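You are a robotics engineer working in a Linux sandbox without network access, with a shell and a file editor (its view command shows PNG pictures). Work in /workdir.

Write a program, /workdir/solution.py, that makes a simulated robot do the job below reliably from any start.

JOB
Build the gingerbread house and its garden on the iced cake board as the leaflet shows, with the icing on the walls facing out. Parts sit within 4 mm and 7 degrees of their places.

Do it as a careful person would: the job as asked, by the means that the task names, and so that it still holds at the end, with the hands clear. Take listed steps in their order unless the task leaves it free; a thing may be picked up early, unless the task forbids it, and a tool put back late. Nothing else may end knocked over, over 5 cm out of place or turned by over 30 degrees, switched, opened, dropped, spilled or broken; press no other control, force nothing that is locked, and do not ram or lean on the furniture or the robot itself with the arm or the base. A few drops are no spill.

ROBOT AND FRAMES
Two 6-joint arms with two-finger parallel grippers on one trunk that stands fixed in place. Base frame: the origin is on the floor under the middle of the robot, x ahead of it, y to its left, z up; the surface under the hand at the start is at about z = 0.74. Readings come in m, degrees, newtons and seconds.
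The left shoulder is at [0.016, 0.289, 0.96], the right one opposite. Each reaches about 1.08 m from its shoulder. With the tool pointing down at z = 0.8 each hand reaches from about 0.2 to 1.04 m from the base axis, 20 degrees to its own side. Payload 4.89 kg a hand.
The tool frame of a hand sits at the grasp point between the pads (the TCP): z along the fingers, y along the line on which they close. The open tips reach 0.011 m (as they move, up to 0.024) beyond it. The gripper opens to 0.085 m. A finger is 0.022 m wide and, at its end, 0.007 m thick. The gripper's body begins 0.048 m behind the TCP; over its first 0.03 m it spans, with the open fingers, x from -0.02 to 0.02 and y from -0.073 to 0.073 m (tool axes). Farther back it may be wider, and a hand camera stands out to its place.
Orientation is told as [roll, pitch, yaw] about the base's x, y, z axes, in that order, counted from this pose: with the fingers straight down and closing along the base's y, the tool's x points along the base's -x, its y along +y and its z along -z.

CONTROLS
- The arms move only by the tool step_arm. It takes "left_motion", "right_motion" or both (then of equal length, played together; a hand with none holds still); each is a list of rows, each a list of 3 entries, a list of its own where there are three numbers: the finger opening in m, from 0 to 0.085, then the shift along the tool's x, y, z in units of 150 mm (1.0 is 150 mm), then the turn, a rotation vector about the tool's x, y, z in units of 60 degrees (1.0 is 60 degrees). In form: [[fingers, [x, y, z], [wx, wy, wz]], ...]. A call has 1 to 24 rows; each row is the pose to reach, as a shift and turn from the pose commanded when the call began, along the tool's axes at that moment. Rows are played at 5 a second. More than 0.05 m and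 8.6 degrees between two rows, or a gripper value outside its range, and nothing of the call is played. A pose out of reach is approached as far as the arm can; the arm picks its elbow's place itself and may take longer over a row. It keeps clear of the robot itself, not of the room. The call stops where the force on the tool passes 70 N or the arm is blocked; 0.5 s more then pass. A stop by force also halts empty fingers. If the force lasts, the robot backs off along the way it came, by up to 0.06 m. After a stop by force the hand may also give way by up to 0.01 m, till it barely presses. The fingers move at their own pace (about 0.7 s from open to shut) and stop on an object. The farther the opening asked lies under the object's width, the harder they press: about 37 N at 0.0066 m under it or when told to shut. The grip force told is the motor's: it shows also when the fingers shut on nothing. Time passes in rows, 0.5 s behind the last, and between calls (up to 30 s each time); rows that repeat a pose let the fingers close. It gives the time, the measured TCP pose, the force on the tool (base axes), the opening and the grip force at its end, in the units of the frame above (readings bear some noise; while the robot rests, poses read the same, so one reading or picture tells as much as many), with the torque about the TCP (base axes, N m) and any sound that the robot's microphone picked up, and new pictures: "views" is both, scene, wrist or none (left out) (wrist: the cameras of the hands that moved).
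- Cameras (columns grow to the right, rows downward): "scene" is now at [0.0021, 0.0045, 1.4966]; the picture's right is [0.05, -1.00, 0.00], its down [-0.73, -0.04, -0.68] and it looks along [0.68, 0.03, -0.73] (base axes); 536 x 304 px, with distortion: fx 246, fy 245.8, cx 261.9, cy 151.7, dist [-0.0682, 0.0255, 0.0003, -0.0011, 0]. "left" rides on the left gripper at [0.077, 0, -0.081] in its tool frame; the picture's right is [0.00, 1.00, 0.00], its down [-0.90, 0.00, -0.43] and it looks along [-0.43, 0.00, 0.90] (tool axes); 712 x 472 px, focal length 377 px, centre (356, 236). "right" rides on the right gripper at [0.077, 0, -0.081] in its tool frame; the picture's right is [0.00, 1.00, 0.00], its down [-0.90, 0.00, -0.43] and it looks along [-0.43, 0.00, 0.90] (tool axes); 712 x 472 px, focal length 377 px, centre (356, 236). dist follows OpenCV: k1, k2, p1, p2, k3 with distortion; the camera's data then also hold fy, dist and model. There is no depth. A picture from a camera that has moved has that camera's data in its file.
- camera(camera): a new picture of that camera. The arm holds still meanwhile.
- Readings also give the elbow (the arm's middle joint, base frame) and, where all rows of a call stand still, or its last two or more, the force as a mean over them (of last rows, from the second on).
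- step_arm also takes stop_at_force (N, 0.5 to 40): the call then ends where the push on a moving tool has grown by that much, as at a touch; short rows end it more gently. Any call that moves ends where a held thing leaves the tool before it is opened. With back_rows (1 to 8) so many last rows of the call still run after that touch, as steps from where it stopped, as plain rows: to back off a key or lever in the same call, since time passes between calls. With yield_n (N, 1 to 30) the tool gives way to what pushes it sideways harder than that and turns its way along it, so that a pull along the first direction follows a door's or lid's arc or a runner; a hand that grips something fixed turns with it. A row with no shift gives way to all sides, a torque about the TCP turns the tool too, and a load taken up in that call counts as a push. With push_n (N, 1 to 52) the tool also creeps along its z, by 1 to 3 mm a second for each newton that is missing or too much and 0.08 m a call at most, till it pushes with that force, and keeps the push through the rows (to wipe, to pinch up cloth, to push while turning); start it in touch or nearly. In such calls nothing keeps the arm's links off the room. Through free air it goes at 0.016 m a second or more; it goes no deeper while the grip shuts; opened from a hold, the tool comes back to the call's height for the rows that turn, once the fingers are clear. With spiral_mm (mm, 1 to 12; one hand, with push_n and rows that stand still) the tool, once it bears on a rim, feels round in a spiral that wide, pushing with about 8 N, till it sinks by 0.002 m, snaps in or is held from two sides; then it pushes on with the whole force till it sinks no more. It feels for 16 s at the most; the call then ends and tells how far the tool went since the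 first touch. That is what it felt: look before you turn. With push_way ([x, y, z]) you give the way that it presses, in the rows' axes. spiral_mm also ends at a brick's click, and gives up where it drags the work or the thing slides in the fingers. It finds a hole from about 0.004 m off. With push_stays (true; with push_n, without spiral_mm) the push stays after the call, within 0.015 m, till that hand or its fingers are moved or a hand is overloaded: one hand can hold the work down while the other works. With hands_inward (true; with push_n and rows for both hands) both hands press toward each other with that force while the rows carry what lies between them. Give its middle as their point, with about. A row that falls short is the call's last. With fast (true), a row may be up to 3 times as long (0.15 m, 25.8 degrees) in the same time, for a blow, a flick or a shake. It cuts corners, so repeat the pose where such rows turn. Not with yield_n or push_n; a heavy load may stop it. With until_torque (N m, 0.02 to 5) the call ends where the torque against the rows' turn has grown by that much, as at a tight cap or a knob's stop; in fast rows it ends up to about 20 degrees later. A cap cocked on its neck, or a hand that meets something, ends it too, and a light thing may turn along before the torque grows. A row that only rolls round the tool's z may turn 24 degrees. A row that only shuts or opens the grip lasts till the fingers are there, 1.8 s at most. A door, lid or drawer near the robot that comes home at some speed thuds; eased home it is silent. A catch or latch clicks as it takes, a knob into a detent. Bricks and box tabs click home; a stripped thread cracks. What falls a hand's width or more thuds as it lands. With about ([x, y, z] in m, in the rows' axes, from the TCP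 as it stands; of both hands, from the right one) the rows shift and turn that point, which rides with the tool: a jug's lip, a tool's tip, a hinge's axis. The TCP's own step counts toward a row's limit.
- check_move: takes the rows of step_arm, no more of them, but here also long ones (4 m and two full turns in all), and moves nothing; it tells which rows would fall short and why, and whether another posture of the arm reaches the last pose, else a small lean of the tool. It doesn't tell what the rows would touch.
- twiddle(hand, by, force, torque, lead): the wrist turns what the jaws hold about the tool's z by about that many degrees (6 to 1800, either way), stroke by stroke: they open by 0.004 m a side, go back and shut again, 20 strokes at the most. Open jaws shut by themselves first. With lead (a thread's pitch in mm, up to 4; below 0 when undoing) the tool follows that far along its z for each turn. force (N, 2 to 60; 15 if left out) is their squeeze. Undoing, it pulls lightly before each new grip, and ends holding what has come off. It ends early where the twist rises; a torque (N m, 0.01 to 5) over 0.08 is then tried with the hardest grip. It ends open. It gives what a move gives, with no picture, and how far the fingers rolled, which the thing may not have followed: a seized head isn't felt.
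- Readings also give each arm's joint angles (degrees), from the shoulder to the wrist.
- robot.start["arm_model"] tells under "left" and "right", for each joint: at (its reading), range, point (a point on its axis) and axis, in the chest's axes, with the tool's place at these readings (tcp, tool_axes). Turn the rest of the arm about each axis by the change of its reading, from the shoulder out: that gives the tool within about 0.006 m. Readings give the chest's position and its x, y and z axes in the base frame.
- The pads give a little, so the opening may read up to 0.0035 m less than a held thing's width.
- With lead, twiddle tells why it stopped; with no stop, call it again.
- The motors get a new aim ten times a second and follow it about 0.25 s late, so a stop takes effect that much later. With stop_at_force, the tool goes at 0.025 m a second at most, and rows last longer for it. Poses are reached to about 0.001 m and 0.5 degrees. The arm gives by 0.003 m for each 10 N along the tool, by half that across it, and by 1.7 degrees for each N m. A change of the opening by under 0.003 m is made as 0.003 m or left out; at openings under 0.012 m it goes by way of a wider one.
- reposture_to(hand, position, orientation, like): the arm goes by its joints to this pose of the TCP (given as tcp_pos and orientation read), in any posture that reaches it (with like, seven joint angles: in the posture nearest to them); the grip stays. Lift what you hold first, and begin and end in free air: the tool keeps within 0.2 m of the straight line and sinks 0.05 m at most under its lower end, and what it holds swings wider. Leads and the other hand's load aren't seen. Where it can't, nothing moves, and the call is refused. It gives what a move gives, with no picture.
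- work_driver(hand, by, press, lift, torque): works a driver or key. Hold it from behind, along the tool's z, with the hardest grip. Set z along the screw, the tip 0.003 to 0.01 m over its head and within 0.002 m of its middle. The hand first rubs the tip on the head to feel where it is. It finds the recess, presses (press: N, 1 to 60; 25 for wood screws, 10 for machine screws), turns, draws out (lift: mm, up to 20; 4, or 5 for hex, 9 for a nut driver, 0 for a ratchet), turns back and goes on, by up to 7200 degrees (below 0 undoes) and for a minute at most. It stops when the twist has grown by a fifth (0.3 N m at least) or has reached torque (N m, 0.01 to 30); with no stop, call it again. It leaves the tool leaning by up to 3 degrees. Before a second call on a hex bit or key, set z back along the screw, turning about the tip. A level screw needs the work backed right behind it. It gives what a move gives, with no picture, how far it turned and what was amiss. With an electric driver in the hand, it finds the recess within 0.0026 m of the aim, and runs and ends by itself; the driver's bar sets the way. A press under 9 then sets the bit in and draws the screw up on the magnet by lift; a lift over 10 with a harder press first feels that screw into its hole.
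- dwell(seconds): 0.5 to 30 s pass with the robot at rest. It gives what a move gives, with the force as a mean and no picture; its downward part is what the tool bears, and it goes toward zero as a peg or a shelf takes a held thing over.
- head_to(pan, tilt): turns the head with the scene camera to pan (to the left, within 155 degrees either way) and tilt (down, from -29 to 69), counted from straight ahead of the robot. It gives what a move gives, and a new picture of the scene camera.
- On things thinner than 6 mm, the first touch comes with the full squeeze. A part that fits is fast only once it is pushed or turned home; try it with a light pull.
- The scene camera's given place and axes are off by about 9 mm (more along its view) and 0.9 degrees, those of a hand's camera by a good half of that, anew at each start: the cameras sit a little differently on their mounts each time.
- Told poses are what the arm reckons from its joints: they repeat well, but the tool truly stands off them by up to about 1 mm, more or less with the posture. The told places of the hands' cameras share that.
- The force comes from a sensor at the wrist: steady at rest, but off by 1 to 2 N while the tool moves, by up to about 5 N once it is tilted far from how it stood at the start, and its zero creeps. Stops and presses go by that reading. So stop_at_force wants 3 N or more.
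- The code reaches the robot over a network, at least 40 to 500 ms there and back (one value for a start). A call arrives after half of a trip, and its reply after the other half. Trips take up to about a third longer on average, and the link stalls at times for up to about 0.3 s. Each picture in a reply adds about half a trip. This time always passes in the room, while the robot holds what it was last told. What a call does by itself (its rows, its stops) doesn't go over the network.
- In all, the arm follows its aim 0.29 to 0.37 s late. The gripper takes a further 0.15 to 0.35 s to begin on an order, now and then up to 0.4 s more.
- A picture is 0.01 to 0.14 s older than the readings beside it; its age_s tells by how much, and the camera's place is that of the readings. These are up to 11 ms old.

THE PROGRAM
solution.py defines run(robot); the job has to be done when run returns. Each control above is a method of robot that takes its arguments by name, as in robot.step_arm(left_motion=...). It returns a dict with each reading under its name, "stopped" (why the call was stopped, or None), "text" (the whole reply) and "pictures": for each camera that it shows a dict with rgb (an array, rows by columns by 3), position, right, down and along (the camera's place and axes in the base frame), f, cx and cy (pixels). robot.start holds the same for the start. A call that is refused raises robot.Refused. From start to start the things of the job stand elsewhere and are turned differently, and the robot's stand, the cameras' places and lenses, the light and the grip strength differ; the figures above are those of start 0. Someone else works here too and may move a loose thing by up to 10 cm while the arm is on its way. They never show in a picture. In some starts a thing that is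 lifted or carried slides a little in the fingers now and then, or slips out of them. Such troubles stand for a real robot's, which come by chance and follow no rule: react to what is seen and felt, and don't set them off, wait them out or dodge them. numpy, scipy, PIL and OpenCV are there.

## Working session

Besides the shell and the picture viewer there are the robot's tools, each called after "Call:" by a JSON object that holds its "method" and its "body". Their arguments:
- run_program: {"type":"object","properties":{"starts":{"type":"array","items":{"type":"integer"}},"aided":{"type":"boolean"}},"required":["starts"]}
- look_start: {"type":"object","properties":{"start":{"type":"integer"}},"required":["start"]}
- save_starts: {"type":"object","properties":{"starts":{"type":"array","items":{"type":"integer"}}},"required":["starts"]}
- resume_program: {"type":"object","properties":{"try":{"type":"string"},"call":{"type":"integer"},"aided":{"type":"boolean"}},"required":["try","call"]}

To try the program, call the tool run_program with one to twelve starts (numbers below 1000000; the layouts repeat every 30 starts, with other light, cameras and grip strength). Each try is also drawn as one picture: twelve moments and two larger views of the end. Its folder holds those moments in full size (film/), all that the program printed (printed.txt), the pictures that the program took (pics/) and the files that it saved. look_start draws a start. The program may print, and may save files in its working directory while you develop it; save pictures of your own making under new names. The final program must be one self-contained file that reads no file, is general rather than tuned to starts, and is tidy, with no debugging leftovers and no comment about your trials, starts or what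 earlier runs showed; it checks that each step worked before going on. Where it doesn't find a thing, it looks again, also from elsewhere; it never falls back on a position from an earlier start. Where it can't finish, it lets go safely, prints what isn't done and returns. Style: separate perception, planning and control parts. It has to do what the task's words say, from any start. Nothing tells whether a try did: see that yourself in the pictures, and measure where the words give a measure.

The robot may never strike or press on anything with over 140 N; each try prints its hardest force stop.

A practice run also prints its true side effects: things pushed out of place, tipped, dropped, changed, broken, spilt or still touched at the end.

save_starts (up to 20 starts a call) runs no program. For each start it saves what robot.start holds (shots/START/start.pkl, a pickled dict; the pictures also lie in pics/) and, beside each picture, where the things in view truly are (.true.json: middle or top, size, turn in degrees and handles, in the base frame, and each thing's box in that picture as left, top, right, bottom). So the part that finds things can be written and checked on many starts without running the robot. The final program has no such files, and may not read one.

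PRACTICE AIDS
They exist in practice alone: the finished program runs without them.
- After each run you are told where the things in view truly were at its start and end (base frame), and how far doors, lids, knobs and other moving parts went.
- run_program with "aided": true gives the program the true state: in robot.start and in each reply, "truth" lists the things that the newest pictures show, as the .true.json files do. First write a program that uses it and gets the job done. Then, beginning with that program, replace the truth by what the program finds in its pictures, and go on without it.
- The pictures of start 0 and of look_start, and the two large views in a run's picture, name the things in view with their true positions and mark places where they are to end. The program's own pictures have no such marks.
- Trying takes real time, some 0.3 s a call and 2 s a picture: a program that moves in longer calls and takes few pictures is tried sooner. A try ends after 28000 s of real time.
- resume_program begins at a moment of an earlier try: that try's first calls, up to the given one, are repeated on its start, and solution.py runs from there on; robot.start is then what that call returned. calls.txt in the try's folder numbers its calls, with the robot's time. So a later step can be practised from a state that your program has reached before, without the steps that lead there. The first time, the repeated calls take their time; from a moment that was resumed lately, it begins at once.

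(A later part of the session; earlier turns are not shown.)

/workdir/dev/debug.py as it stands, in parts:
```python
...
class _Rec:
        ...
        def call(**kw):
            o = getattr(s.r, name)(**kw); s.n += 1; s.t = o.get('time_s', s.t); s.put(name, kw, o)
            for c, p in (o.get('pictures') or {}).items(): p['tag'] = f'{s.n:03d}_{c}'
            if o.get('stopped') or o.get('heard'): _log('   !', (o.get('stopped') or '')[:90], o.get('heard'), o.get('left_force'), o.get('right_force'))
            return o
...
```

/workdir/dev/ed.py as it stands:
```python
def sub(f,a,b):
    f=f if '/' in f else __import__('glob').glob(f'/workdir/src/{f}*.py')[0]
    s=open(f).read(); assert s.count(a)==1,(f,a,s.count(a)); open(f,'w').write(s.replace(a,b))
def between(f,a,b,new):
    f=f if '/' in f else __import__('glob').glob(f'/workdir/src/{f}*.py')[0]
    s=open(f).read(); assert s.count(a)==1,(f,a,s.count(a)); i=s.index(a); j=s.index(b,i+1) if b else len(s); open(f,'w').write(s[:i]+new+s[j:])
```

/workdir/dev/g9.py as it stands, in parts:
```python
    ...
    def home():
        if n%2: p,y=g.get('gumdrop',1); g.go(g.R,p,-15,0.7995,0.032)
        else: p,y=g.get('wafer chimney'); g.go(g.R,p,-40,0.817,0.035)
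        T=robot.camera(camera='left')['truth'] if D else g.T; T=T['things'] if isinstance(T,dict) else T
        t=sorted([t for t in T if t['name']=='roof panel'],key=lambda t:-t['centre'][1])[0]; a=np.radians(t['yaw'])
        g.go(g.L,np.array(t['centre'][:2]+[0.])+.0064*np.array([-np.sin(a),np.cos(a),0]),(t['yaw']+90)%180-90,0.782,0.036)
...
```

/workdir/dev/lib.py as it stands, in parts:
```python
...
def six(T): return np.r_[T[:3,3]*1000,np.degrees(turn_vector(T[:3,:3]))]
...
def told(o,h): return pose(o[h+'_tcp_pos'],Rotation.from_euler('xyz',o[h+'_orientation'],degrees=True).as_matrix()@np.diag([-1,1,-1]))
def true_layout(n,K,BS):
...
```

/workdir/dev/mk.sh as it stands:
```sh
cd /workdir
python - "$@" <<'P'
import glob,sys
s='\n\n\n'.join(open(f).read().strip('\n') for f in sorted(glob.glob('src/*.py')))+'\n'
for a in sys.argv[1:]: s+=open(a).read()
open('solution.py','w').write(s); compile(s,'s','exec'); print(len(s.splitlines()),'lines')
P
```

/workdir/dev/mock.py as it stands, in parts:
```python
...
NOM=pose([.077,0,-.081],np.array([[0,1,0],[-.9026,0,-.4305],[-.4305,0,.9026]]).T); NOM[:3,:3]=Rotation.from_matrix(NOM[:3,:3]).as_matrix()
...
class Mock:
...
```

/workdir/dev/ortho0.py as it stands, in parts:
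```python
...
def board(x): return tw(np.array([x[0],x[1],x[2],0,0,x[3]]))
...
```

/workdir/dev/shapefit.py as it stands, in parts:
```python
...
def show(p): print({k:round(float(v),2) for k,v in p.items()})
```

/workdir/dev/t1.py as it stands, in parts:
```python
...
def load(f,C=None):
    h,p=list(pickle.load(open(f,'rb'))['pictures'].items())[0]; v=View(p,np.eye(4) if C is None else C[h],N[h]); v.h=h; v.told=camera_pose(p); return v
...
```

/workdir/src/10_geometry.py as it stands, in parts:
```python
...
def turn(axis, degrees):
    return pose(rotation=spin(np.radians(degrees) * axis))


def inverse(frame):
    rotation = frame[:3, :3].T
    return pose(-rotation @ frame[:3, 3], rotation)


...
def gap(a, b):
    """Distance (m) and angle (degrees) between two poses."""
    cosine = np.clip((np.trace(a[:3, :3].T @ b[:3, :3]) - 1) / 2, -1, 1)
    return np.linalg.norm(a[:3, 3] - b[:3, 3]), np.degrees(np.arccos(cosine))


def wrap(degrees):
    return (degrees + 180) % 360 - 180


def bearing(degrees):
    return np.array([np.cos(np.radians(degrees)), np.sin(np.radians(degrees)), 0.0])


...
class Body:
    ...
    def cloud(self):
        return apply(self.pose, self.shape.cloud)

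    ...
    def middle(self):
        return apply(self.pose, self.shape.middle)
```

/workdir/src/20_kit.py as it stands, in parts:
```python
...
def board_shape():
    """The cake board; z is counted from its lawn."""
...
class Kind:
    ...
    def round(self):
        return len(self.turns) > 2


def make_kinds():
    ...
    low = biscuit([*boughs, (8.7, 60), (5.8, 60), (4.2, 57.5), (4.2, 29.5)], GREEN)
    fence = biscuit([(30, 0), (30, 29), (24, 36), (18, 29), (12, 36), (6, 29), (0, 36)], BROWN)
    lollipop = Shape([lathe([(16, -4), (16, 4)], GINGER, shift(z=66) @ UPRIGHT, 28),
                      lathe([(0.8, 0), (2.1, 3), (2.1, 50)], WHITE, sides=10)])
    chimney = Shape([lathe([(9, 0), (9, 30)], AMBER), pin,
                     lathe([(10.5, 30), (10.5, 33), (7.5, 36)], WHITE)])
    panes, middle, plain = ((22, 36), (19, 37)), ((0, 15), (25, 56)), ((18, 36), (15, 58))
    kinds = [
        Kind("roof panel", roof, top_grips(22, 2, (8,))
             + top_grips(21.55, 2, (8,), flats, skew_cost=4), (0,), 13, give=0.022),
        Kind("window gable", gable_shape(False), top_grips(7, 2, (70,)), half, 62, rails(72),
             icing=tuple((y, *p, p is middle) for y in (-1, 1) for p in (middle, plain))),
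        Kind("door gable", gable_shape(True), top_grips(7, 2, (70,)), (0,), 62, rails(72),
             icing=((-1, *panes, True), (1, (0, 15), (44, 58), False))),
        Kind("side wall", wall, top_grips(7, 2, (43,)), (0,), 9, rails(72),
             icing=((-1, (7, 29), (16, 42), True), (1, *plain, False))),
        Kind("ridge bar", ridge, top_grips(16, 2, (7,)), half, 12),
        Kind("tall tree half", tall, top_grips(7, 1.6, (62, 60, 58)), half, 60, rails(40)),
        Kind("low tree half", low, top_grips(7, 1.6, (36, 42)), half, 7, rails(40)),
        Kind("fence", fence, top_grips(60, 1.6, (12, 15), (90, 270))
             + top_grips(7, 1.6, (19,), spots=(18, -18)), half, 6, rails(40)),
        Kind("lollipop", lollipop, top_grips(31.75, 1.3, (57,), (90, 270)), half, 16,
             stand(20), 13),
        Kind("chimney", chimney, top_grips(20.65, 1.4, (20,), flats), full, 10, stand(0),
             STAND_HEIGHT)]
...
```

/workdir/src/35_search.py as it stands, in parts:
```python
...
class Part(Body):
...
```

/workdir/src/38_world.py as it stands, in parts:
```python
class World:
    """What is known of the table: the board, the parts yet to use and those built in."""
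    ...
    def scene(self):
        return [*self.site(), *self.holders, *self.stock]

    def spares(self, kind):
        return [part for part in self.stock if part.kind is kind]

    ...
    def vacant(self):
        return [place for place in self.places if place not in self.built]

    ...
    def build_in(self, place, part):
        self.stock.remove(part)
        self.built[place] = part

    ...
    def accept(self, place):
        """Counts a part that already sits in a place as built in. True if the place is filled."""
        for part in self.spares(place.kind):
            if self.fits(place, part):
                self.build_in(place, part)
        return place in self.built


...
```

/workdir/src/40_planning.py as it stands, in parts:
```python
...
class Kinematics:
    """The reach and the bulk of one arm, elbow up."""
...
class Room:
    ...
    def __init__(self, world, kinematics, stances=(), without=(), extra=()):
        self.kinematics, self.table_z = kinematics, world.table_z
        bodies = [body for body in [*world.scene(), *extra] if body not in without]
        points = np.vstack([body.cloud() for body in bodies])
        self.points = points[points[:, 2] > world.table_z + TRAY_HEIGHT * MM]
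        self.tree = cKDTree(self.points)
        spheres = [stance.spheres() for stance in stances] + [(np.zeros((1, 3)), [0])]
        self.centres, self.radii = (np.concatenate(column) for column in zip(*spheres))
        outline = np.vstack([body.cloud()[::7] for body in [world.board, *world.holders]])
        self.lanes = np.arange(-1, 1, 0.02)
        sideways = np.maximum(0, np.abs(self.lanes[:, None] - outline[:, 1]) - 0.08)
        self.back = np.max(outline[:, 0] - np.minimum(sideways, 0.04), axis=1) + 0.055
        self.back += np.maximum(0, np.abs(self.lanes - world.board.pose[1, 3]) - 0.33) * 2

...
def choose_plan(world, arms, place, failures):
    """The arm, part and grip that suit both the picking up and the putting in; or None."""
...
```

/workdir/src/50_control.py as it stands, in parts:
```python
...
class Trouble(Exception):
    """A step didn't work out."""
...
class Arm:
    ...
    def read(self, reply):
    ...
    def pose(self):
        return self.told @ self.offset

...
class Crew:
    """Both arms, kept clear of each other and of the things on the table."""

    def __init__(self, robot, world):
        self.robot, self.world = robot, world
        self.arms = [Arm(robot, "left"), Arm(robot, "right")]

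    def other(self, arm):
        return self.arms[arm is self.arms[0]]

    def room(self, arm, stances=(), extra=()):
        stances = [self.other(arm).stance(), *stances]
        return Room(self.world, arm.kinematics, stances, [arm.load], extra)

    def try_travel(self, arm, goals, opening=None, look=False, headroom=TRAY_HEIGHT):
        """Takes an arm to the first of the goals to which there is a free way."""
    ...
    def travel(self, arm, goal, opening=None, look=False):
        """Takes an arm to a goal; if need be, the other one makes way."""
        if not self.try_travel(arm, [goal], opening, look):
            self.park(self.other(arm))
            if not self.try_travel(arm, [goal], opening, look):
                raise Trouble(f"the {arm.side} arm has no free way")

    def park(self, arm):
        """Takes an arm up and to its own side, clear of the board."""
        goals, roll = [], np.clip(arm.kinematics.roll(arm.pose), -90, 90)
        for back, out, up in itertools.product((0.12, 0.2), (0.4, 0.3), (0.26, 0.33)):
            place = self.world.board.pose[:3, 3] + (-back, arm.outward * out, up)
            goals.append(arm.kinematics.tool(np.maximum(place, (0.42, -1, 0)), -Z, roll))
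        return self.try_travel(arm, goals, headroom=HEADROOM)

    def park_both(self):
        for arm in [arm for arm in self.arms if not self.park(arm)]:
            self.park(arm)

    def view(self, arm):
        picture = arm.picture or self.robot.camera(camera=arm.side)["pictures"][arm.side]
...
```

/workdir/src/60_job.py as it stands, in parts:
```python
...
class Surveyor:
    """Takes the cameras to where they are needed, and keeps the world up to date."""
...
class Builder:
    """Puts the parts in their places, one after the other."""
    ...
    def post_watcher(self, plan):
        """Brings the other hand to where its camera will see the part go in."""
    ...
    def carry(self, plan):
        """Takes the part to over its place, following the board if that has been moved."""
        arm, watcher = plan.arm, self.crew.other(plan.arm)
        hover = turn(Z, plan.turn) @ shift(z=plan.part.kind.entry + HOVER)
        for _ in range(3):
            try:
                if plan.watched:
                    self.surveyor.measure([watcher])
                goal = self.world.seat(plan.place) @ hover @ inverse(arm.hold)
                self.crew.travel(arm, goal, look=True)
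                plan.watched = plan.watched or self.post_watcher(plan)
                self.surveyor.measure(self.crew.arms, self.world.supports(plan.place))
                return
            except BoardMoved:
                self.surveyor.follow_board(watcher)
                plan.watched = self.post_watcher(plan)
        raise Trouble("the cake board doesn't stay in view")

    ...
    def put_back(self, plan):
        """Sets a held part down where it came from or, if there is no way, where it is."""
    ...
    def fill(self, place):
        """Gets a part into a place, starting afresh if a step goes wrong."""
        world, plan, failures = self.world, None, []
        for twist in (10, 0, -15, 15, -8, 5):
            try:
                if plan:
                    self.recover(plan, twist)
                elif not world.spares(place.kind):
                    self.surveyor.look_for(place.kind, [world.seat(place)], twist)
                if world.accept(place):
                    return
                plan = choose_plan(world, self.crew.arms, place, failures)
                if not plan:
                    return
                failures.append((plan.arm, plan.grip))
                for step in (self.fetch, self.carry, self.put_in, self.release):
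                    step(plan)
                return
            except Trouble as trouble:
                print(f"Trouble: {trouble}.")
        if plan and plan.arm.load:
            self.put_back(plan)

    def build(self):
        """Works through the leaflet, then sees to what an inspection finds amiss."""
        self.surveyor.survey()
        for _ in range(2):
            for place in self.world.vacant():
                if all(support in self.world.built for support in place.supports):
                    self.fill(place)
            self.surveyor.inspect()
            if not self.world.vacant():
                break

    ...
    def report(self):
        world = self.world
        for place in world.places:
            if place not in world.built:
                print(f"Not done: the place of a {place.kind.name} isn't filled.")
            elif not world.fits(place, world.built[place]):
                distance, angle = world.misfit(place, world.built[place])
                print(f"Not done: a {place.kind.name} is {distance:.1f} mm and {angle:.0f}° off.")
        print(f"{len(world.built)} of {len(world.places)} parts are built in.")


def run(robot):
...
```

View /workdir/v/a.png

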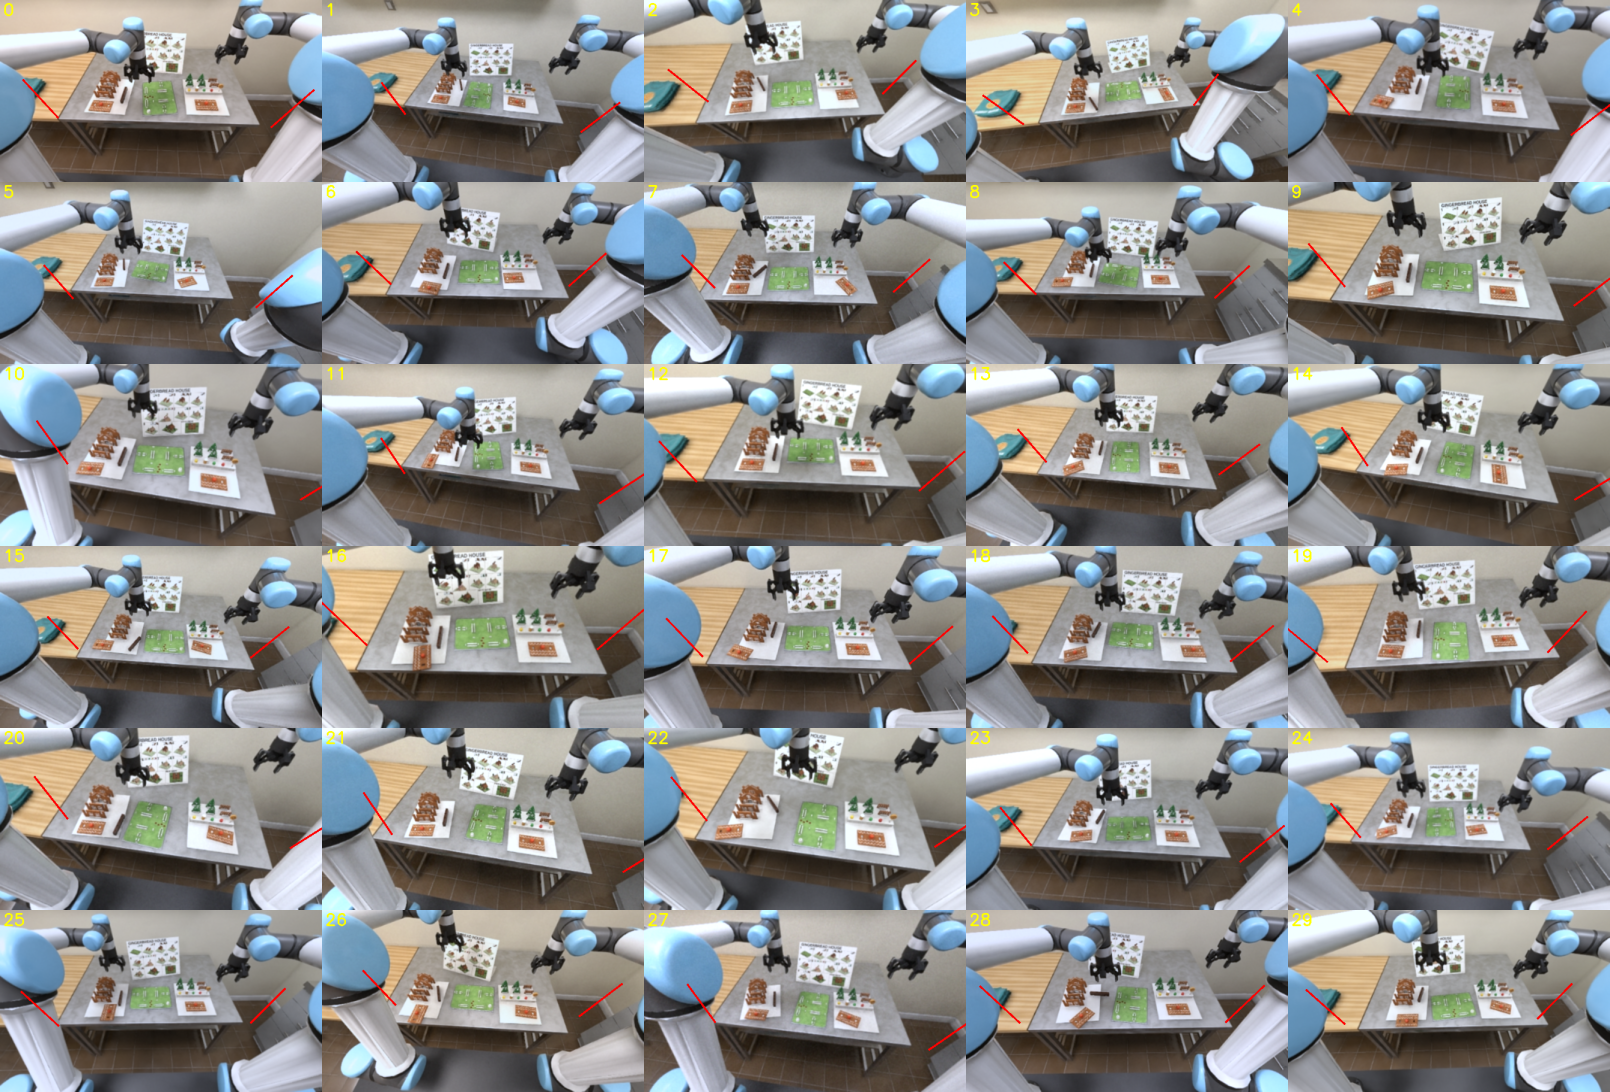

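```bash
cd /workdir; export OMP_NUM_THREADS=1 OPENBLAS_NUM_THREADS=1; python - <<'E'
exec(open('dev/ed.py').read())
sub('50','''    """Both arms, kept clear of each other and of the things on the table."""

''','''    """Both arms, kept clear of each other and of the things on the table."""

    ASIDE = 0.4, 0.3, 0.62      # how far (m) beside the board's middle an idle hand may wait
    FAR_ASIDE = 0.62, 0.52

''')
sub('50','''        """Takes an arm to a goal; if need be, the other one makes way."""
        if not self.try_travel(arm, [goal], opening, look):
            self.park(self.other(arm))
            if not self.try_travel(arm, [goal], opening, look):
                raise Trouble(f"the {arm.side} arm has no free way")

    def park(self, arm):
''','''        """Takes an arm to a goal. True if the other one didn't have to make way for it."""
        if self.try_travel(arm, [goal], opening, look):
            return True
        for distances in (self.ASIDE, self.FAR_ASIDE):
            if self.park(self.other(arm), distances):
                if self.try_travel(arm, [goal], opening, look):
                    return False
        raise Trouble(f"the {arm.side} arm has no free way")

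    def park(self, arm, distances=ASIDE):
''')
sub('50','itertools.product((0.12, 0.2), (0.4, 0.3), (0.26, 0.33))','itertools.product((0.12, 0.2), distances, (0.26, 0.33))')
sub('50','''        for arm in [arm for arm in self.arms if not self.park(arm)]:
            self.park(arm)
''','''        for arm in [arm for arm in self.arms if not self.park(arm)]:
            self.park(self.other(arm), self.FAR_ASIDE)
            self.park(arm)
''')
sub('60','''                self.crew.travel(arm, goal, look=True)
                plan.watched = plan.watched or self.post_watcher(plan)
''','''                undisturbed = self.crew.travel(arm, goal, look=True)
                if not (plan.watched and undisturbed):
                    plan.watched = self.post_watcher(plan)
''')
sub('60','''        """Gets a part into a place, starting afresh if a step goes wrong."""''','''        """Gets a part into a place, starting afresh if a step goes wrong. True if it's done."""''')
sub('60','''                if world.accept(place):
                    return
                plan = choose_plan(world, self.crew.arms, place, failures)
                if not plan:
                    return
''','''                if world.accept(place):
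                    return True
                plan = choose_plan(world, self.crew.arms, place, failures)
                if not plan:
                    return False
''')
sub('60','''                    step(plan)
                return
''','''                    step(plan)
                return True
''')
sub('60','''        if plan and plan.arm.load:
            self.put_back(plan)

''','''        if plan and plan.arm.load:
            self.put_back(plan)
        return False

''')
sub('60','''        """Works through the leaflet, then sees to what an inspection finds amiss."""
        self.surveyor.survey()
        for _ in range(2):
            for place in self.world.vacant():
                if all(support in self.world.built for support in place.supports):
                    self.fill(place)
''','''        """Works through the leaflet in order, then sees to what an inspection finds amiss."""
        self.surveyor.survey()
        for _ in range(3):
            for place in self.world.vacant():
                if not self.fill(place):
                    break
''')
E
cat > dev/fast.py <<'E'
"""geometry-only runs: perception replaced by the truth. python dev/fast.py FIRST LAST seed..."""
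import sys; _a=sys.argv[1:]; __name__='x'
exec(open('/workdir/dev/mock.py').read())
first,last=int(_a[0]),int(_a[1])
def _pic(s,h):
    T=s.tcp[h]@NOM; return dict(position=T[:3,3],right=T[:3,0],down=T[:3,1],along=T[:3,2],f=376.8,cx=356.,cy=236.,rgb=np.zeros((472,712,3),np.uint8))
Mock.pic=_pic; Mock.true=lambda s,h:s.tcp[h]
Crew.view=lambda s,arm:True
_mk=make_kinds(); make_kinds=lambda:_mk; _bs=board_shape(); board_shape=lambda:_bs; iced=lambda k:k.shape
def survey(s):
    w=s.world; w.board.pose=M.board.pose; w.holders=list(M.holders)
    for p in M.parts: q=Part(p.shape,p.pose,p.kind); q.real=p; w.stock.append(q)
    for pl in w.places[:first]:
        q=w.spares(pl.kind)[0]; q.pose=q.real.pose=w.board.pose@pl.pose; w.build_in(pl,q)
    del w.places[last+1:]
    s.crew.park_both()
def shove(p):
    for _ in range(200):
        d=bearing(M.rng.uniform(0,360))*M.rng.uniform(.04,.1); m=pose(p.middle()); q=Body(p.shape,pose(d)@m@turn(Z,M.rng.uniform(-25,25))@inverse(m)@p.pose)
        c=np.vstack([o.cloud() for o in M.parts+M.holders+[M.board] if o is not p])
        if cKDTree(c[:,:2]).query(q.cloud()[::3,:2])[0].min()>.012 and q.middle()[0]>min(o[0,3] for o in M.home.values())-.03 and abs(q.middle()[1]-M.board.pose[1,3])<.52:
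            p.pose=q.pose; NOTE.append(f'moved {p.kind.name} to {q.middle()[:2]}'); return True
def pin_down(s,arm,part):
    if part.kind.name in('ridge bar','roof panel') and part.real not in MOVED:
        MOVED.append(part.real)
        if M.rng.random()<PM and shove(part.real): raise Trouble('mv')
    return 0
def take_stock(s,carvings,hints=()):
    w=s.world; NOTE.append(f'v{len(carvings[0].views)}')
    for p in M.parts:
        if all(q.real is not p for q in w.stock+list(w.built.values())): q=Part(p.shape,p.pose,p.kind); q.real=p; w.stock.append(q)
def measure(s,arms,loose=(),play=.5):
    for a in arms:
        if a.load: a.load.pose=a.load.real.pose; a.hold=inverse(a.pose)@a.load.pose
    for q in loose: q.pose=q.real.pose
    return []
Surveyor.survey,Surveyor.pin_down,Surveyor.take_stock,Surveyor.measure=survey,pin_down,take_stock,measure
Surveyor.inspect=lambda s:s.crew.park_both(); coverage=lambda *a:1
_pi=Builder.put_in
def put_in(s,plan): NOTE.append(f'{plan.arm.side[0].upper()}{plan.cost:.0f}'+('' if plan.watched else ' UNWATCHED')); _pi(s,plan)
Builder.put_in=put_in
_print=print
def print(*a,**k):
    t=' '.join(map(str,a))
    if 'mv' not in t: NOTE.append(t.replace(' parts are built in.',''))
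PM=float(os.environ.get('PM',.8))
for n in map(int,_a[2:]):
    M=Mock(n); M.errs=[]; NOTE=[]; MOVED=[]; t=time.time(); run(M)
    _print(n,n%30,' '.join(NOTE),'HITS %s'%sorted(set(M.hits)) if M.hits else '',f'({time.time()-t:.0f}s)',flush=True)
E
timeout 560 python dev/fast.py 4 6 1 31 61 91 121 151 $(seq 0 29) | sed 's/moved //g; s/ panel to//g; s/ bar to//g'
```

```text
1 1 ridge [0.76 0.31] v4 L6 roof [0.59 0.48] v4 L5 roof [ 0.64 -0.15] v4 L16 7 of 7  (9s)
31 1 L5 roof [0.6  0.36] v4 L4 roof [ 0.63 -0.24] v4 L18 7 of 7  (9s)
61 1 ridge [0.88 0.28] v4 L7 roof [0.59 0.46] v4 L5 roof [ 0.66 -0.12] v4 L16 7 of 7  (8s)
91 1 ridge [0.81 0.34] v4 L7 L5 roof [ 0.61 -0.17] v4 L17 7 of 7  (7s)
121 1 ridge [0.84 0.29] v4 L6 roof [0.59 0.33] v4 L5 roof [ 0.61 -0.19] v4 L17 7 of 7  (8s)
151 1 L5 L5 L16 7 of 7  (4s)
0 0 ridge [0.69 0.24] v4 L7 roof [0.55 0.34] v4 L12 R5 7 of 7  (10s)
1 1 ridge [0.76 0.31] v4 L6 roof [0.59 0.48] v4 L5 roof [ 0.64 -0.15] v4 L16 7 of 7  (9s)
2 2 ridge [0.68 0.29] v4 L6 roof [0.39 0.45] v4 L7 roof [ 0.39 -0.39] v4 R7 7 of 7  (6s)
3 3 ridge [0.53 0.1 ] v4 R6 roof [ 0.54 -0.38] v4 R7 roof [0.56 0.24] v4 L7 7 of 7  (7s)
4 4 ridge [0.63 0.28] v4 L6 R5 roof [0.53 0.4 ] v4 L15 7 of 7  (7s)
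5 5 ridge [0.74 0.33] v4 L6 roof [0.58 0.38] v4 L7 roof [ 0.63 -0.28] v4 R7 7 of 7  (6s)
6 6 ridge [0.51 0.23] v4 L6 roof [0.45 0.42] v4 roof [ 0.46 -0.29] v4 R7 L6 7 of 7  (6s)
7 7 ridge [0.61 0.27] v4 L6 L5 roof [ 0.53 -0.41] v4 R7 7 of 7  (5s)
8 8 ridge [0.71 0.21] v4 L6 roof [ 0.54 -0.22] v4 R6 roof [0.55 0.4 ] v4 L7 7 of 7  (7s)
9 9 ridge [0.51 0.23] v4 L6 roof [0.47 0.34] v4 L7 roof [ 0.47 -0.21] v4 R7 7 of 7  (6s)
10 10 L4 roof [0.42 0.43] v4 L7 roof [ 0.46 -0.2 ] v4 R7 7 of 7  (6s)
11 11 L5 roof [0.56 0.54] v4 L15 roof [ 0.62 -0.28] v4 R6 7 of 7  (7s)
12 12 ridge [0.58 0.21] v4 L7 L5 roof [ 0.58 -0.39] v4 R7 7 of 7  (5s)
13 13 ridge [0.56 0.27] v4 L6 roof [0.41 0.31] v4 L7 roof [ 0.52 -0.24] v4 R8 7 of 7  (9s)
14 14 ridge [0.58 0.22] v4 L6 R8 L5 7 of 7  (4s)
15 15 ridge [0.47 0.28] v4 L6 R6 roof [0.46 0.36] v4 L7 7 of 7  (5s)
16 16 L5 roof [0.41 0.23] v4 R6 L7 7 of 7  (4s)
17 17 ridge [0.76 0.17] v4 L7 L6 roof [ 0.48 -0.4 ] v4 R7 7 of 7  (5s)
18 18 L5 roof [0.43 0.25] v4 roof [ 0.47 -0.44] v4 L7 R5 7 of 7  (5s)
19 19 ridge [0.59 0.13] v4 L7 R6 L6 7 of 7  (5s)
20 20 ridge [0.49 0.3 ] v4 L5 roof [0.39 0.48] v4 L5 roof [ 0.4 -0.3] v4 R8 7 of 7  (11s)
21 21 L5 roof [0.51 0.52] v4 L12 R5 7 of 7  (5s)
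22 22 ridge [0.61 0.24] v4 L6 R6 L6 7 of 7  (8s)
23 23 ridge [0.78 0.2 ] v4 L7 roof [0.58 0.3 ] v4 L7 roof [ 0.56 -0.23] v4 R7 7 of 7  (7s)
24 24 ridge [0.6  0.25] v4 L6 roof [0.53 0.51] v4 roof [ 0.58 -0.27] v4 L7 L12 7 of 7  (9s)
25 25 ridge [0.75 0.29] v4 L6 roof [0.54 0.27] v4 L6 roof [ 0.56 -0.34] v4 R7 7 of 7  (6s)
26 26 ridge [0.55 0.37] v4 L6 roof [0.37 0.48] v4 L8 roof [ 0.43 -0.38] v4 R7 7 of 7  (8s)
27 27 ridge [0.76 0.29] v4 L6 roof [ 0.61 -0.25] v4 R13 roof [0.54 0.48] v4 L7 7 of 7  (8s)
28 28 L5 roof [ 0.56 -0.38] v4 R7 roof [0.53 0.22] v4 L7 7 of 7  (12s)
29 29 L5 L5 R5 7 of 7  (3s)
```

```bash
cd /workdir; export OMP_NUM_THREADS=1 OPENBLAS_NUM_THREADS=1; (PM=1 python dev/fast.py 5 7 $(seq 181 30 1081) > /tmp/f1.txt; python dev/fast.py 4 7 $(seq 30 269) > /tmp/f2.txt; python dev/fast.py 0 17 $(seq 300 329) > /tmp/f3.txt); wc -l /tmp/f?.txt; grep -hE 'Trouble|Not done|HITS|UNW|MOCK|Giving' /tmp/f?.txt | cut -c1-300 | head -30
```

```text
Still running in the background as job /tmp/bash_jobs.1000/e306a3047d18 (pid 10225).
```

```bash
wc -l /tmp/f?.txt; grep -hE 'Trouble|Not done|HITS|UNW|MOCK|Giving' /tmp/f?.txt | cut -c1-330 | head -20; grep -c -- '-0.2[6-9]\|-0.3' /tmp/f1.txt
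```

```text
   31 /tmp/f1.txt
  181 /tmp/f2.txt
  212 total
181 1 moved ridge bar to [0.72 0.24] v4 Not done: the place of a ridge bar isn't filled. Not done: the place of a roof panel isn't filled. Not done: the place of a roof panel isn't filled. Not done: the place of a chimney isn't filled. 4 of 8  (1s)
5
```

```bash
cd /workdir; export OMP_NUM_THREADS=1 OPENBLAS_NUM_THREADS=1; wc -l /tmp/f?.txt; grep -hE 'Trouble|Not done|HITS|UNW|MOCK|Giving' /tmp/f?.txt | cut -c1-200 | head -20; cat > /tmp/mv.py <<'E'
import sys; __name__='x'
exec(open('/workdir/dev/show.py').read())
for d in sorted(glob.glob('/workdir/runs/0*')):
    t=open(d+'/printed.txt').read()
    if "isn't where" not in t or '@@' not in t: continue
    try: log,SN,get=load(os.path.basename(d))
    except Exception as e: continue
    S=[e for e in SN if e[0]=='search']; 
    if len(S)<3: continue
    P0=S[1][3]; done=[]
    for e in S[2:]:
        for n,p,s in e[3]:
            if s!='stock': continue
            c=[q for m,q,_ in P0 if m==n]
            if not c: continue
            q=min(c,key=lambda q:gap(q,p)[0])
            if gap(q,p)[0]>.01 and n not in done:
                done.append(n); print(os.path.basename(d),n,q[:3,3]*1000,'->',p[:3,3]*1000,round(gap(q,p)[0]*1000),round(gap(q,p)[1]),'board',e[2][:2,3]*1000)
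E
python /tmp/mv.py
```

```text
   31 /tmp/f1.txt
  240 /tmp/f2.txt
    5 /tmp/f3.txt
  276 total
181 1 moved ridge bar to [0.72 0.24] v4 Not done: the place of a ridge bar isn't filled. Not done: the place of a roof panel isn't filled. Not done: the place of a roof panel isn't filled. Not done: t
262 22 moved ridge bar to [0.68 0.27] v4 Not done: the place of a ridge bar isn't filled. Not done: the place of a roof panel isn't filled. Not done: the place of a roof panel isn't filled. Not done: Traceback (most recent call last):
  File "/tmp/mv.py", line 4, in <module>
    t=open(d+'/printed.txt').read()
      ~~~~^^^^^^^^^^^^^^^^^^
FileNotFoundError: [Errno 2] No such file or directory: '/workdir/runs/003_start1/printed.txt'
```

```bash
cd /workdir; export OMP_NUM_THREADS=1 OPENBLAS_NUM_THREADS=1; sed -i "s|    t=open(d+'/printed.txt').read()|    t=open(d+'/printed.txt').read() if os.path.exists(d+'/printed.txt') else ''|" /tmp/mv.py; python /tmp/mv.py | tr -s ' '; python - <<'E'
exec(open('/workdir/dev/lib.py').read())
K=make_kinds(); b,ps=true_layout(22,K,board_shape()); print(b.pose[:3,3]); 
for p in ps[:7]: print(p.kind.name,p.middle(),six(p.pose)[5])
E
```

```text
016_start114 ridge bar [655.31 307.66 749.97] -> [736.5 296.76 749.99] 82 0 board [678.1 83.02]
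018_start129 ridge bar [572.88 254.29 750.14] -> [646.13 298.45 750.05] 86 3 board [584.93 26.91]
018_start133 fence [ 507.11 -249.84 750.31] -> [402.21 353.74 749.99] 613 29 board [574.73 36.96]
026_start142 roof panel [ 446.26 -280.32 749.77] -> [ 475.26 -224.74 749.85] 63 0 board [496.92 2.49]
026_start143 roof panel [ 596.07 -279.99 749.7 ] -> [ 585.91 -346.72 750.22] 68 0 board [643.9 32.17]
027_start183 ridge bar [566.13 157.5 749.37] -> [611.12 201.6 748.98] 63 0 board [687. -84.42]
028_start164 roof panel [ 544.52 -208.59 750.13] -> [468.48 421.11 750.52] 634 79 board [623.58 57.75]
028_start164 ridge bar [596.7 308.32 750.35] -> [664.07 290.45 750.1 ] 70 1 board [623.49 57.61]
028_start181 roof panel [ 652.54 -203.19 750.49] -> [ 635.46 -277.12 749.22] 76 1 board [710.61 103.58]
[0.5  0.   0.75]
side wall [0.47 0.4  0.78] -85.0
side wall [0.52 0.4  0.78] -85.0
door gable [0.58 0.41 0.8 ] -85.0
window gable [0.64 0.41 0.8 ] -85.0
roof panel [0.38 0.46 0.76] -75.00000000000001
roof panel [ 0.44 -0.28  0.76] -89.99999999999999
ridge bar [0.59 0.28 0.76] 40.99999999999998
```

```bash
cd /workdir; export OMP_NUM_THREADS=1 OPENBLAS_NUM_THREADS=1; cat > dev/noplan.py <<'E'
import sys
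exec(open('/workdir/dev/lib.py').read())
class A: pass
_mk=make_kinds(); make_kinds=lambda:_mk; _bs=board_shape(); board_shape=lambda:_bs
if len(sys.argv)>2: exec(sys.argv[2])
tot=bad=0
for n in range(30):
    st=pickle.load(open(f'/workdir/shots/{n}/start.pkl','rb')); arms=[]
    for h in('left','right'): a=A(); a.side=h; a.kinematics=Kinematics(st['arm_model'][h],pose([0,0,.96])); arms.append(a)
    w=World(); b,ps=true_layout(n,w.kinds,_bs); w.board.pose=b.pose; w.stock=ps; w.holders=[Body(p.kind.holder,p.pose) for p in ps if p.kind.holder]
    for i,pl in enumerate(w.places[:7]):
        p=w.spares(pl.kind)[0] if i<4 else choose_plan(w,arms,pl,[]).part
        if i in eval(sys.argv[1]):
            home=p.pose; tree=cKDTree(np.vstack([o.cloud() for o in w.scene() if o is not p])[:,:2]); out=[]
            for r in(.06,.08,.1):
                for a in range(0,360,30):
                    p.pose=pose(r*bearing(a))@home
                    if tree.query(p.cloud()[::3,:2])[0].min()<.005: continue
                    tot+=1
                    if not choose_plan(w,arms,pl,[]): bad+=1; out.append(f'{r*1000:.0f}@{a}')
            if out: print(n,i,home[:2,3],*out,flush=True)
        p.pose=w.board.pose@pl.pose; w.build_in(pl,p)
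print(bad,'of',tot)
E
sleep 400; wc -l /tmp/f3.txt; grep -hE 'Trouble|Not done|HITS|UNW|MOCK|Giving' /tmp/f3.txt | cut -c1-300; time python dev/noplan.py '[4]'
```

```text
20 /tmp/f3.txt
4 4 [0.7  0.27] 100@270
20 4 [0.44 0.28] 60@330 80@330
22 4 [0.59 0.28] 100@0
24 4 [0.66 0.31] 80@270 100@300
28 4 [0.67 0.18] 100@0
7 of 694
real	0m45.091s
user	0m42.632s
sys	0m1.633s
```

```bash
cd /workdir; export OMP_NUM_THREADS=1 OPENBLAS_NUM_THREADS=1; python - <<'E'
exec(open('dev/ed.py').read())
sub('40','''        outline = np.vstack([body.cloud()[::7] for body in [world.board, *world.holders]])
''','''        outline = np.vstack([body.cloud()[::7] for body in world.scene()])
''')
E
python dev/noplan.py '[4]'; python dev/noplan.py '[4]' "_mk['ridge bar'].grips=top_grips(16,2,(7,14))";  python dev/noplan.py '[4]' "_mk['ridge bar'].grips=top_grips(16,2,(7,14),spots=(0,15,-15))"; timeout 400 python dev/noplan.py '[5,6]'
```

```text
4 4 [0.7  0.27] 100@270
20 4 [0.44 0.28] 60@330 80@330
24 4 [0.66 0.31] 80@270 100@300
5 of 694
4 4 [0.7  0.27] 100@270
20 4 [0.44 0.28] 60@330 80@330
24 4 [0.66 0.31] 100@300
4 of 694
4 4 [0.7  0.27] 100@270
20 4 [0.44 0.28] 60@330 80@330
3 of 694
0 of 1375
```

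```bash
cd /workdir; export OMP_NUM_THREADS=1 OPENBLAS_NUM_THREADS=1; python - <<'E'
exec(open('dev/ed.py').read())
sub('40','''        outline = np.vstack([body.cloud()[::7] for body in world.scene()])
''','''        outline = np.vstack([body.cloud()[::7] for body in [world.board, *world.holders]])
''')
s=open('dev/fast.py').read()
s=s.replace("q=Body(p.shape,pose(d)@m@turn(Z,M.rng.uniform(-25,25))@inverse(m)@p.pose)","q=Body(p.shape,pose(d if 'D' not in os.environ or p.middle()[1]>0 else eval(os.environ['D']))@p.pose)")
open('dev/fast.py','w').write(s)
E
wc -l /tmp/f3.txt; grep -hE 'Trouble|Not done|HITS|UNW|MOCK|Giving' /tmp/f3.txt | cut -c1-300; for d in '(-.017,-.074,0)' '(0,-.1,0)' '(-.07,-.07,0)' '(-.1,0,0)'; do PM=1 D=$d python dev/fast.py 5 8 1; done
```

```text
30 /tmp/f3.txt
1 1 moved roof panel to [0.6  0.34] v4 L4 moved roof panel to [ 0.64 -0.28] v4 L18 R7 R8 9 of 9  (10s)
1 1 moved roof panel to [0.6  0.34] v4 L4 moved roof panel to [ 0.66 -0.3 ] v4 L19 R7 R8 9 of 9  (12s)
1 1 moved roof panel to [0.6  0.34] v4 L4 moved roof panel to [ 0.59 -0.27] v4 L18 R7 R8 9 of 9  (12s)
1 1 moved roof panel to [0.6  0.34] v4 L4 L16 R7 R8 9 of 9  (12s)
```

```bash
cd /workdir; sh dev/mk.sh; cp -r src old/src_029; awk 'length>100{print FILENAME": "FNR}' solution.py; grep -nE 'open\(|pickle|imwrite|debug|TODO|start [0-9]|trial' solution.py; python - <<'E'
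import ast,re,collections
s=open('/workdir/solution.py').read(); t=ast.parse(s); words=collections.Counter(re.findall(r'\w+',s))
for n in ast.walk(t):
    name=getattr(n,'name',None) if isinstance(n,(ast.FunctionDef,ast.ClassDef)) else n.id if isinstance(n,ast.Name) and isinstance(n.ctx,ast.Store) else n.attr if isinstance(n,ast.Attribute) and isinstance(n.ctx,ast.Store) else n.arg if isinstance(n,ast.arg) else (n.asname or n.name) if isinstance(n,ast.alias) else None
    if name and words[name]<2: print('unused',name)
    if isinstance(n,ast.FunctionDef):
        used={m.id for m in ast.walk(n) if isinstance(m,ast.Name) and isinstance(m.ctx,ast.Load)}
        for a in [a.arg for a in n.args.args]+[m.id for m in ast.walk(n) if isinstance(m,ast.Name) and isinstance(m.ctx,ast.Store)]:
            if a not in used and a not in('self','_'): print('unused in',n.name,a)
E
md5sum solution.py
```

```text
2068 lines
unused wrap
fa65c3507f9a0293d40a9279a3fa2529  solution.py
```

Call:
{"method": "run_program", "body": {"starts": [181]}}

```text
start 181: the program ran to its end; ended at 964 s after 444 calls; force stops 0; side effects: none; picture: runs/029_start181/film.png
truly, at the start (base frame, m): iced cake board middle [0.711, 0.103, 0.752], turned -2.0 degrees; side wall middle [0.678, 0.406, 0.781], turned -90.0 degrees; side wall middle [0.728, 0.406, 0.781], turned -90.0 degrees; door gable middle [0.788, 0.406, 0.799], turned -90.0 degrees; window gable middle [0.848, 0.406, 0.799], turned -90.0 degrees; roof panel middle [0.605, 0.405, 0.761], turned -90.0 degrees; roof panel middle [0.659, -0.205, 0.761], turned 83.0 degrees; chocolate ridge bar middle [0.788, 0.283, 0.763], turned 110.0 degrees; gumdrop middle [0.745, -0.28, 0.777], turned -90.0 degrees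; gumdrop middle [0.745, -0.13, 0.777], turned -90.0 degrees; gumdrop middle [0.745, -0.23, 0.777], turned -90.0 degrees; wafer chimney middle [0.745, -0.18, 0.785], turned -90.0 degrees; swirl lollipop middle [0.746, -0.33, 0.794], turned -90.0 degrees; low tree half middle [0.81, -0.145, 0.78], turned -90.0 degrees; tall tree half middle [0.86, -0.145, 0.789], turned -90.0 degrees; low tree half middle [0.81, -0.23, 0.78], turned -90.0 degrees
truly, at the end (base frame, m): iced cake board middle [0.711, 0.103, 0.752], turned -2.0 degrees; side wall middle [0.666, 0.132, 0.779], turned -91.0 degrees; side wall middle [0.757, 0.13, 0.779], turned 89.0 degrees; door gable middle [0.711, 0.087, 0.797], turned -1.0 degrees; window gable middle [0.713, 0.176, 0.797], turned 179.0 degrees; roof panel middle [0.66, 0.133, 0.825], turned -91.0 degrees; roof panel middle [0.763, 0.129, 0.825], turned 89.0 degrees; chocolate ridge bar middle [0.711, 0.131, 0.846], turned 179.0 degrees; gumdrop middle [0.71, 0.084, 0.863], turned -61.0 degrees; gumdrop middle [0.711, 0.115, 0.863], turned -62.0 degrees; gumdrop middle [0.711, 0.147, 0.863], turned -62.0 degrees; wafer chimney middle [0.714, 0.179, 0.871], turned -62.0 degrees; swirl lollipop middle [0.833, 0.03, 0.789], turned -1.0 degrees; low tree half middle [0.823, 0.129, 0.778], turned -1.0 degrees; tall tree half middle [0.823, 0.129, 0.787], turned -90.0 degrees; low tree half middle [0.599, 0.135, 0.778], turned -2.0 degrees
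Trouble: the ridge bar isn't where it was.
18 of 18 parts are built in.
```

```bash
cd /workdir; export OMP_NUM_THREADS=1 OPENBLAS_NUM_THREADS=1; python - <<'E'
exec(open('dev/ed.py').read())
sub('10','''def wrap(degrees):
    return (degrees + 180) % 360 - 180


''','')
E
python - <<'E'
__name__='x'
exec(open('/workdir/dev/show.py').read())
log,SN,get=load('028_start181'); call=lambda e:max(int(v[0].split('_')[0]) for v in e[1])
e=[e for e in SN if e[0]=='search' and e[1] and call(e)==177][0]; pk=[x for x in SN if x[0].startswith('pick')][0]
mo={}
for t,p,*_ in (e[1][-1],pk[1][0]): c,h=t.split('_'); mo[h]=(inverse(told(log[int(c)][3],h))@p).tolist()
open('/tmp/resume.py','w').write(f'''

def _survey(s):
    w = s.world; w.board.pose = np.array({e[2].tolist()})
    for a in s.crew.arms: a.mount.pose = np.array({mo}[a.side])
    for n, p, st in {[(n,p.tolist(),s) for n,p,s in e[3]]}:
        q = Part(w.kinds[n].shape, np.array(p), w.kinds[n]); w.stock.append(q)
        if st == 'built': w.build_in(w.vacant()[0], q)
    w.holders = [Body(w.kinds[n].holder, np.array(p)) for n, p in {[(n,p.tolist()) for n,p in e[4]]}]
Surveyor.survey = _survey
_park = Crew.park
def _p(s, arm, *a):
    r = _park(s, arm, *a)
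    if abs(arm.pose[1, 3] - s.world.board.pose[1, 3]) > .5: print('far park', arm.side, arm.pose[:3, 3].round(2))
    return r
Crew.park = _p
''')
E
sh dev/mk.sh /tmp/resume.py; sed -n '176,180p' runs/028_start181/calls.txt | cut -c1-100
```

```text
176 396.0 s step_arm
177 398.7 s step_arm
178 402.5 s step_arm
179 402.9 s camera
180 403.2 s cameraTraceback (most recent call last):
  File "<stdin>", line 6, in <module>
  File "<string>", line 21, in told
KeyError: 'left_tcp_pos'
Traceback (most recent call last):
  File "<stdin>", line 3, in <module>
FileNotFoundError: [Errno 2] No such file or directory: '/tmp/resume.py'
```

Call:
{"method": "resume_program", "body": {"try": "028_start181", "call": 177}}

```text
start 181: the program crashed; ended at 400 s after 1 calls; force stops 0; side effects: none; picture: runs/030_start181/film.png
truly, at the start (base frame, m): iced cake board middle [0.711, 0.103, 0.752], turned -2.0 degrees; side wall middle [0.678, 0.406, 0.781], turned -90.0 degrees; side wall middle [0.728, 0.406, 0.781], turned -90.0 degrees; door gable middle [0.788, 0.406, 0.799], turned -90.0 degrees; window gable middle [0.848, 0.406, 0.799], turned -90.0 degrees; roof panel middle [0.605, 0.405, 0.761], turned -90.0 degrees; roof panel middle [0.659, -0.205, 0.761], turned 83.0 degrees; chocolate ridge bar middle [0.788, 0.283, 0.763], turned 110.0 degrees; gumdrop middle [0.745, -0.28, 0.777], turned -90.0 degrees; gumdrop middle [0.745, -0.13, 0.777], turned -90.0 degrees; gumdrop middle [0.745, -0.23, 0.777], turned -90.0 degrees; wafer chimney middle [0.745, -0.18, 0.785], turned -90.0 degrees; swirl lollipop middle [0.746, -0.33, 0.794], turned -90.0 degrees; low tree half middle [0.81, -0.145, 0.78], turned -90.0 degrees; tall tree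 half middle [0.86, -0.145, 0.789], turned -90.0 degrees; low tree half middle [0.81, -0.23, 0.78], turned -90.0 degrees
truly, at the end (base frame, m): iced cake board middle [0.711, 0.103, 0.752], turned -2.0 degrees; side wall middle [0.757, 0.13, 0.779], turned 88.0 degrees; door gable middle [0.711, 0.086, 0.797], turned -2.0 degrees; roof panel middle [0.661, 0.134, 0.825], turned -92.0 degrees; roof panel middle [0.641, -0.278, 0.761], turned 82.0 degrees; chocolate ridge bar middle [0.712, 0.132, 0.846], turned -1.0 degrees; gumdrop middle [0.745, -0.28, 0.777], turned -90.0 degrees; gumdrop middle [0.745, -0.13, 0.777], turned -90.0 degrees; gumdrop middle [0.745, -0.23, 0.777], turned -90.0 degrees; wafer chimney middle [0.745, -0.18, 0.785], turned -90.0 degrees; swirl lollipop middle [0.746, -0.33, 0.794], turned -90.0 degrees; low tree half middle [0.81, -0.145, 0.78], turned -90.0 degrees; tall tree half middle [0.86, -0.145, 0.789], turned -90.0 degrees; low tree half middle [0.81, -0.23, 0.78], turned -90.0 degrees; tall tree half middle [0.86, -0.23, 0.789], turned -90.0 degrees; biscuit fence middle [0.81, -0.315, 0.768], turned -90.0 degrees
Traceback (most recent call last):
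  File "solution.py", line 2065, in run
    stage()
    ~~~~~^^
  File "solution.py", line 2032, in build
    self.surveyor.survey()
    ~~~~~~~~~~~~~~~~~~~~^^
  File "solution.py", line 1734, in survey
    world, seen = self.world, self.find_board()
                              ~~~~~~~~~~~~~~~^^
  File "solution.py", line 1749, in find_board
    for view, distance in zip(self.crew.head_views(), itertools.cycle((0.3, 0.36))):
                          ~~~^^^^^^^^^^^^^^^^^^^^^^^^^^^^^^^^^^^^^^^^^^^^^^^^^^^^^^
  File "solution.py", line 1704, in head_views
    picture = self.robot.start["pictures"]["scene"]
              ~~~~~~~~~~~~~~~~~~~~~~~~~~~~^^^^^^^^^
KeyError: 'scene'
```

```bash
cd /workdir; export OMP_NUM_THREADS=1 OPENBLAS_NUM_THREADS=1; python - <<'E'
__name__='x'
exec(open('/workdir/dev/show.py').read())
log,SN,get=load('028_start181'); call=lambda e:max(int(v[0].split('_')[0]) for v in e[1])
e=[e for e in SN if e[0]=='search' and e[1] and call(e)==177][0]; pk=[x for x in SN if x[0].startswith('pick')][0]
mo={}
for t,p,*_ in (e[1][-1],pk[1][0]):
    c,h=t.split('_'); c=int(c)
    while h+'_tcp_pos' not in log[c][3]: c-=1
    mo[h]=(inverse(told(log[c][3],h))@p).tolist(); print(h,six(np.array(mo[h])))
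open('/tmp/resume.py','w').write(f'''

def _survey(s):
    w = s.world; w.board.pose = np.array({e[2].tolist()})
    for a in s.crew.arms: a.mount.pose = np.array({mo}[a.side])
    for n, p, st in {[(n,p.tolist(),s) for n,p,s in e[3]]}:
        q = Part(w.kinds[n].shape, np.array(p), w.kinds[n]); w.stock.append(q)
        if st == 'built': w.build_in(w.vacant()[0], q)
    w.holders = [Body(w.kinds[n].holder, np.array(p)) for n, p in {[(n,p.tolist()) for n,p in e[4]]}]
Surveyor.survey = _survey
_park = Crew.park
def _p(s, arm, *a):
    r = _park(s, arm, *a)
    if abs(arm.pose[1, 3] - s.world.board.pose[1, 3]) > .5: print('far park', arm.side, arm.pose[:3, 3].round(2))
    return r
Crew.park = _p
''')
E
sh dev/mk.sh /tmp/resume.py
```

```text
right [ 78.57   1.34 -80.83 -19.25 -19.85  88.64]
left [ 81.33   0.67 -77.45 -20.14 -19.73  88.23]
2080 lines
```

Call:
{"method": "resume_program", "body": {"try": "028_start181", "call": 177}}

```text
start 181: the program ran to its end; ended at 1007 s after 283 calls; force stops 0; side effects: none; picture: runs/031_start181/film.png
truly, at the start (base frame, m): iced cake board middle [0.711, 0.103, 0.752], turned -2.0 degrees; side wall middle [0.678, 0.406, 0.781], turned -90.0 degrees; side wall middle [0.728, 0.406, 0.781], turned -90.0 degrees; door gable middle [0.788, 0.406, 0.799], turned -90.0 degrees; window gable middle [0.848, 0.406, 0.799], turned -90.0 degrees; roof panel middle [0.605, 0.405, 0.761], turned -90.0 degrees; roof panel middle [0.659, -0.205, 0.761], turned 83.0 degrees; chocolate ridge bar middle [0.788, 0.283, 0.763], turned 110.0 degrees; gumdrop middle [0.745, -0.28, 0.777], turned -90.0 degrees; gumdrop middle [0.745, -0.13, 0.777], turned -90.0 degrees; gumdrop middle [0.745, -0.23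, 0.777], turned -90.0 degrees; wafer chimney middle [0.745, -0.18, 0.785], turned -90.0 degrees; swirl lollipop middle [0.746, -0.33, 0.794], turned -90.0 degrees; low tree half middle [0.81, -0.145, 0.78], turned -90.0 degrees; tall tree half middle [0.86, -0.145, 0.789], turned -90.0 degrees; low tree half middle [0.81, -0.23, 0.78], turned -90.0 degrees
truly, at the end (base frame, m): iced cake board middle [0.711, 0.103, 0.752], turned -2.0 degrees; side wall middle [0.667, 0.133, 0.779], turned -92.0 degrees; side wall middle [0.757, 0.13, 0.779], turned 88.0 degrees; door gable middle [0.711, 0.086, 0.797], turned -2.0 degrees; window gable middle [0.713, 0.177, 0.797], turned 178.0 degrees; roof panel middle [0.661, 0.134, 0.825], turned -92.0 degrees; roof panel middle [0.763, 0.13, 0.825], turned 88.0 degrees; chocolate ridge bar middle [0.712, 0.132, 0.846], turned -2.0 degrees; gumdrop middle [0.712, 0.084, 0.863], turned -62.0 degrees; gumdrop middle [0.711, 0.116, 0.863], turned -62.0 degrees; gumdrop middle [0.712, 0.148, 0.863], turned -61.0 degrees; wafer chimney middle [0.715, 0.18, 0.871], turned -62.0 degrees; swirl lollipop middle [0.83, 0.031, 0.789], turned -1.0 degrees; low tree half middle [0.823, 0.128, 0.778], turned -2.0 degrees; tall tree half middle [0.823, 0.129, 0.787], turned -91.0 degrees; low tree half middle [0.599, 0.134, 0.778], turned -2.0 degrees
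far park right [ 0.59 -0.52  1.01]
far park right [ 0.59 -0.52  1.01]
18 of 18 parts are built in.
```

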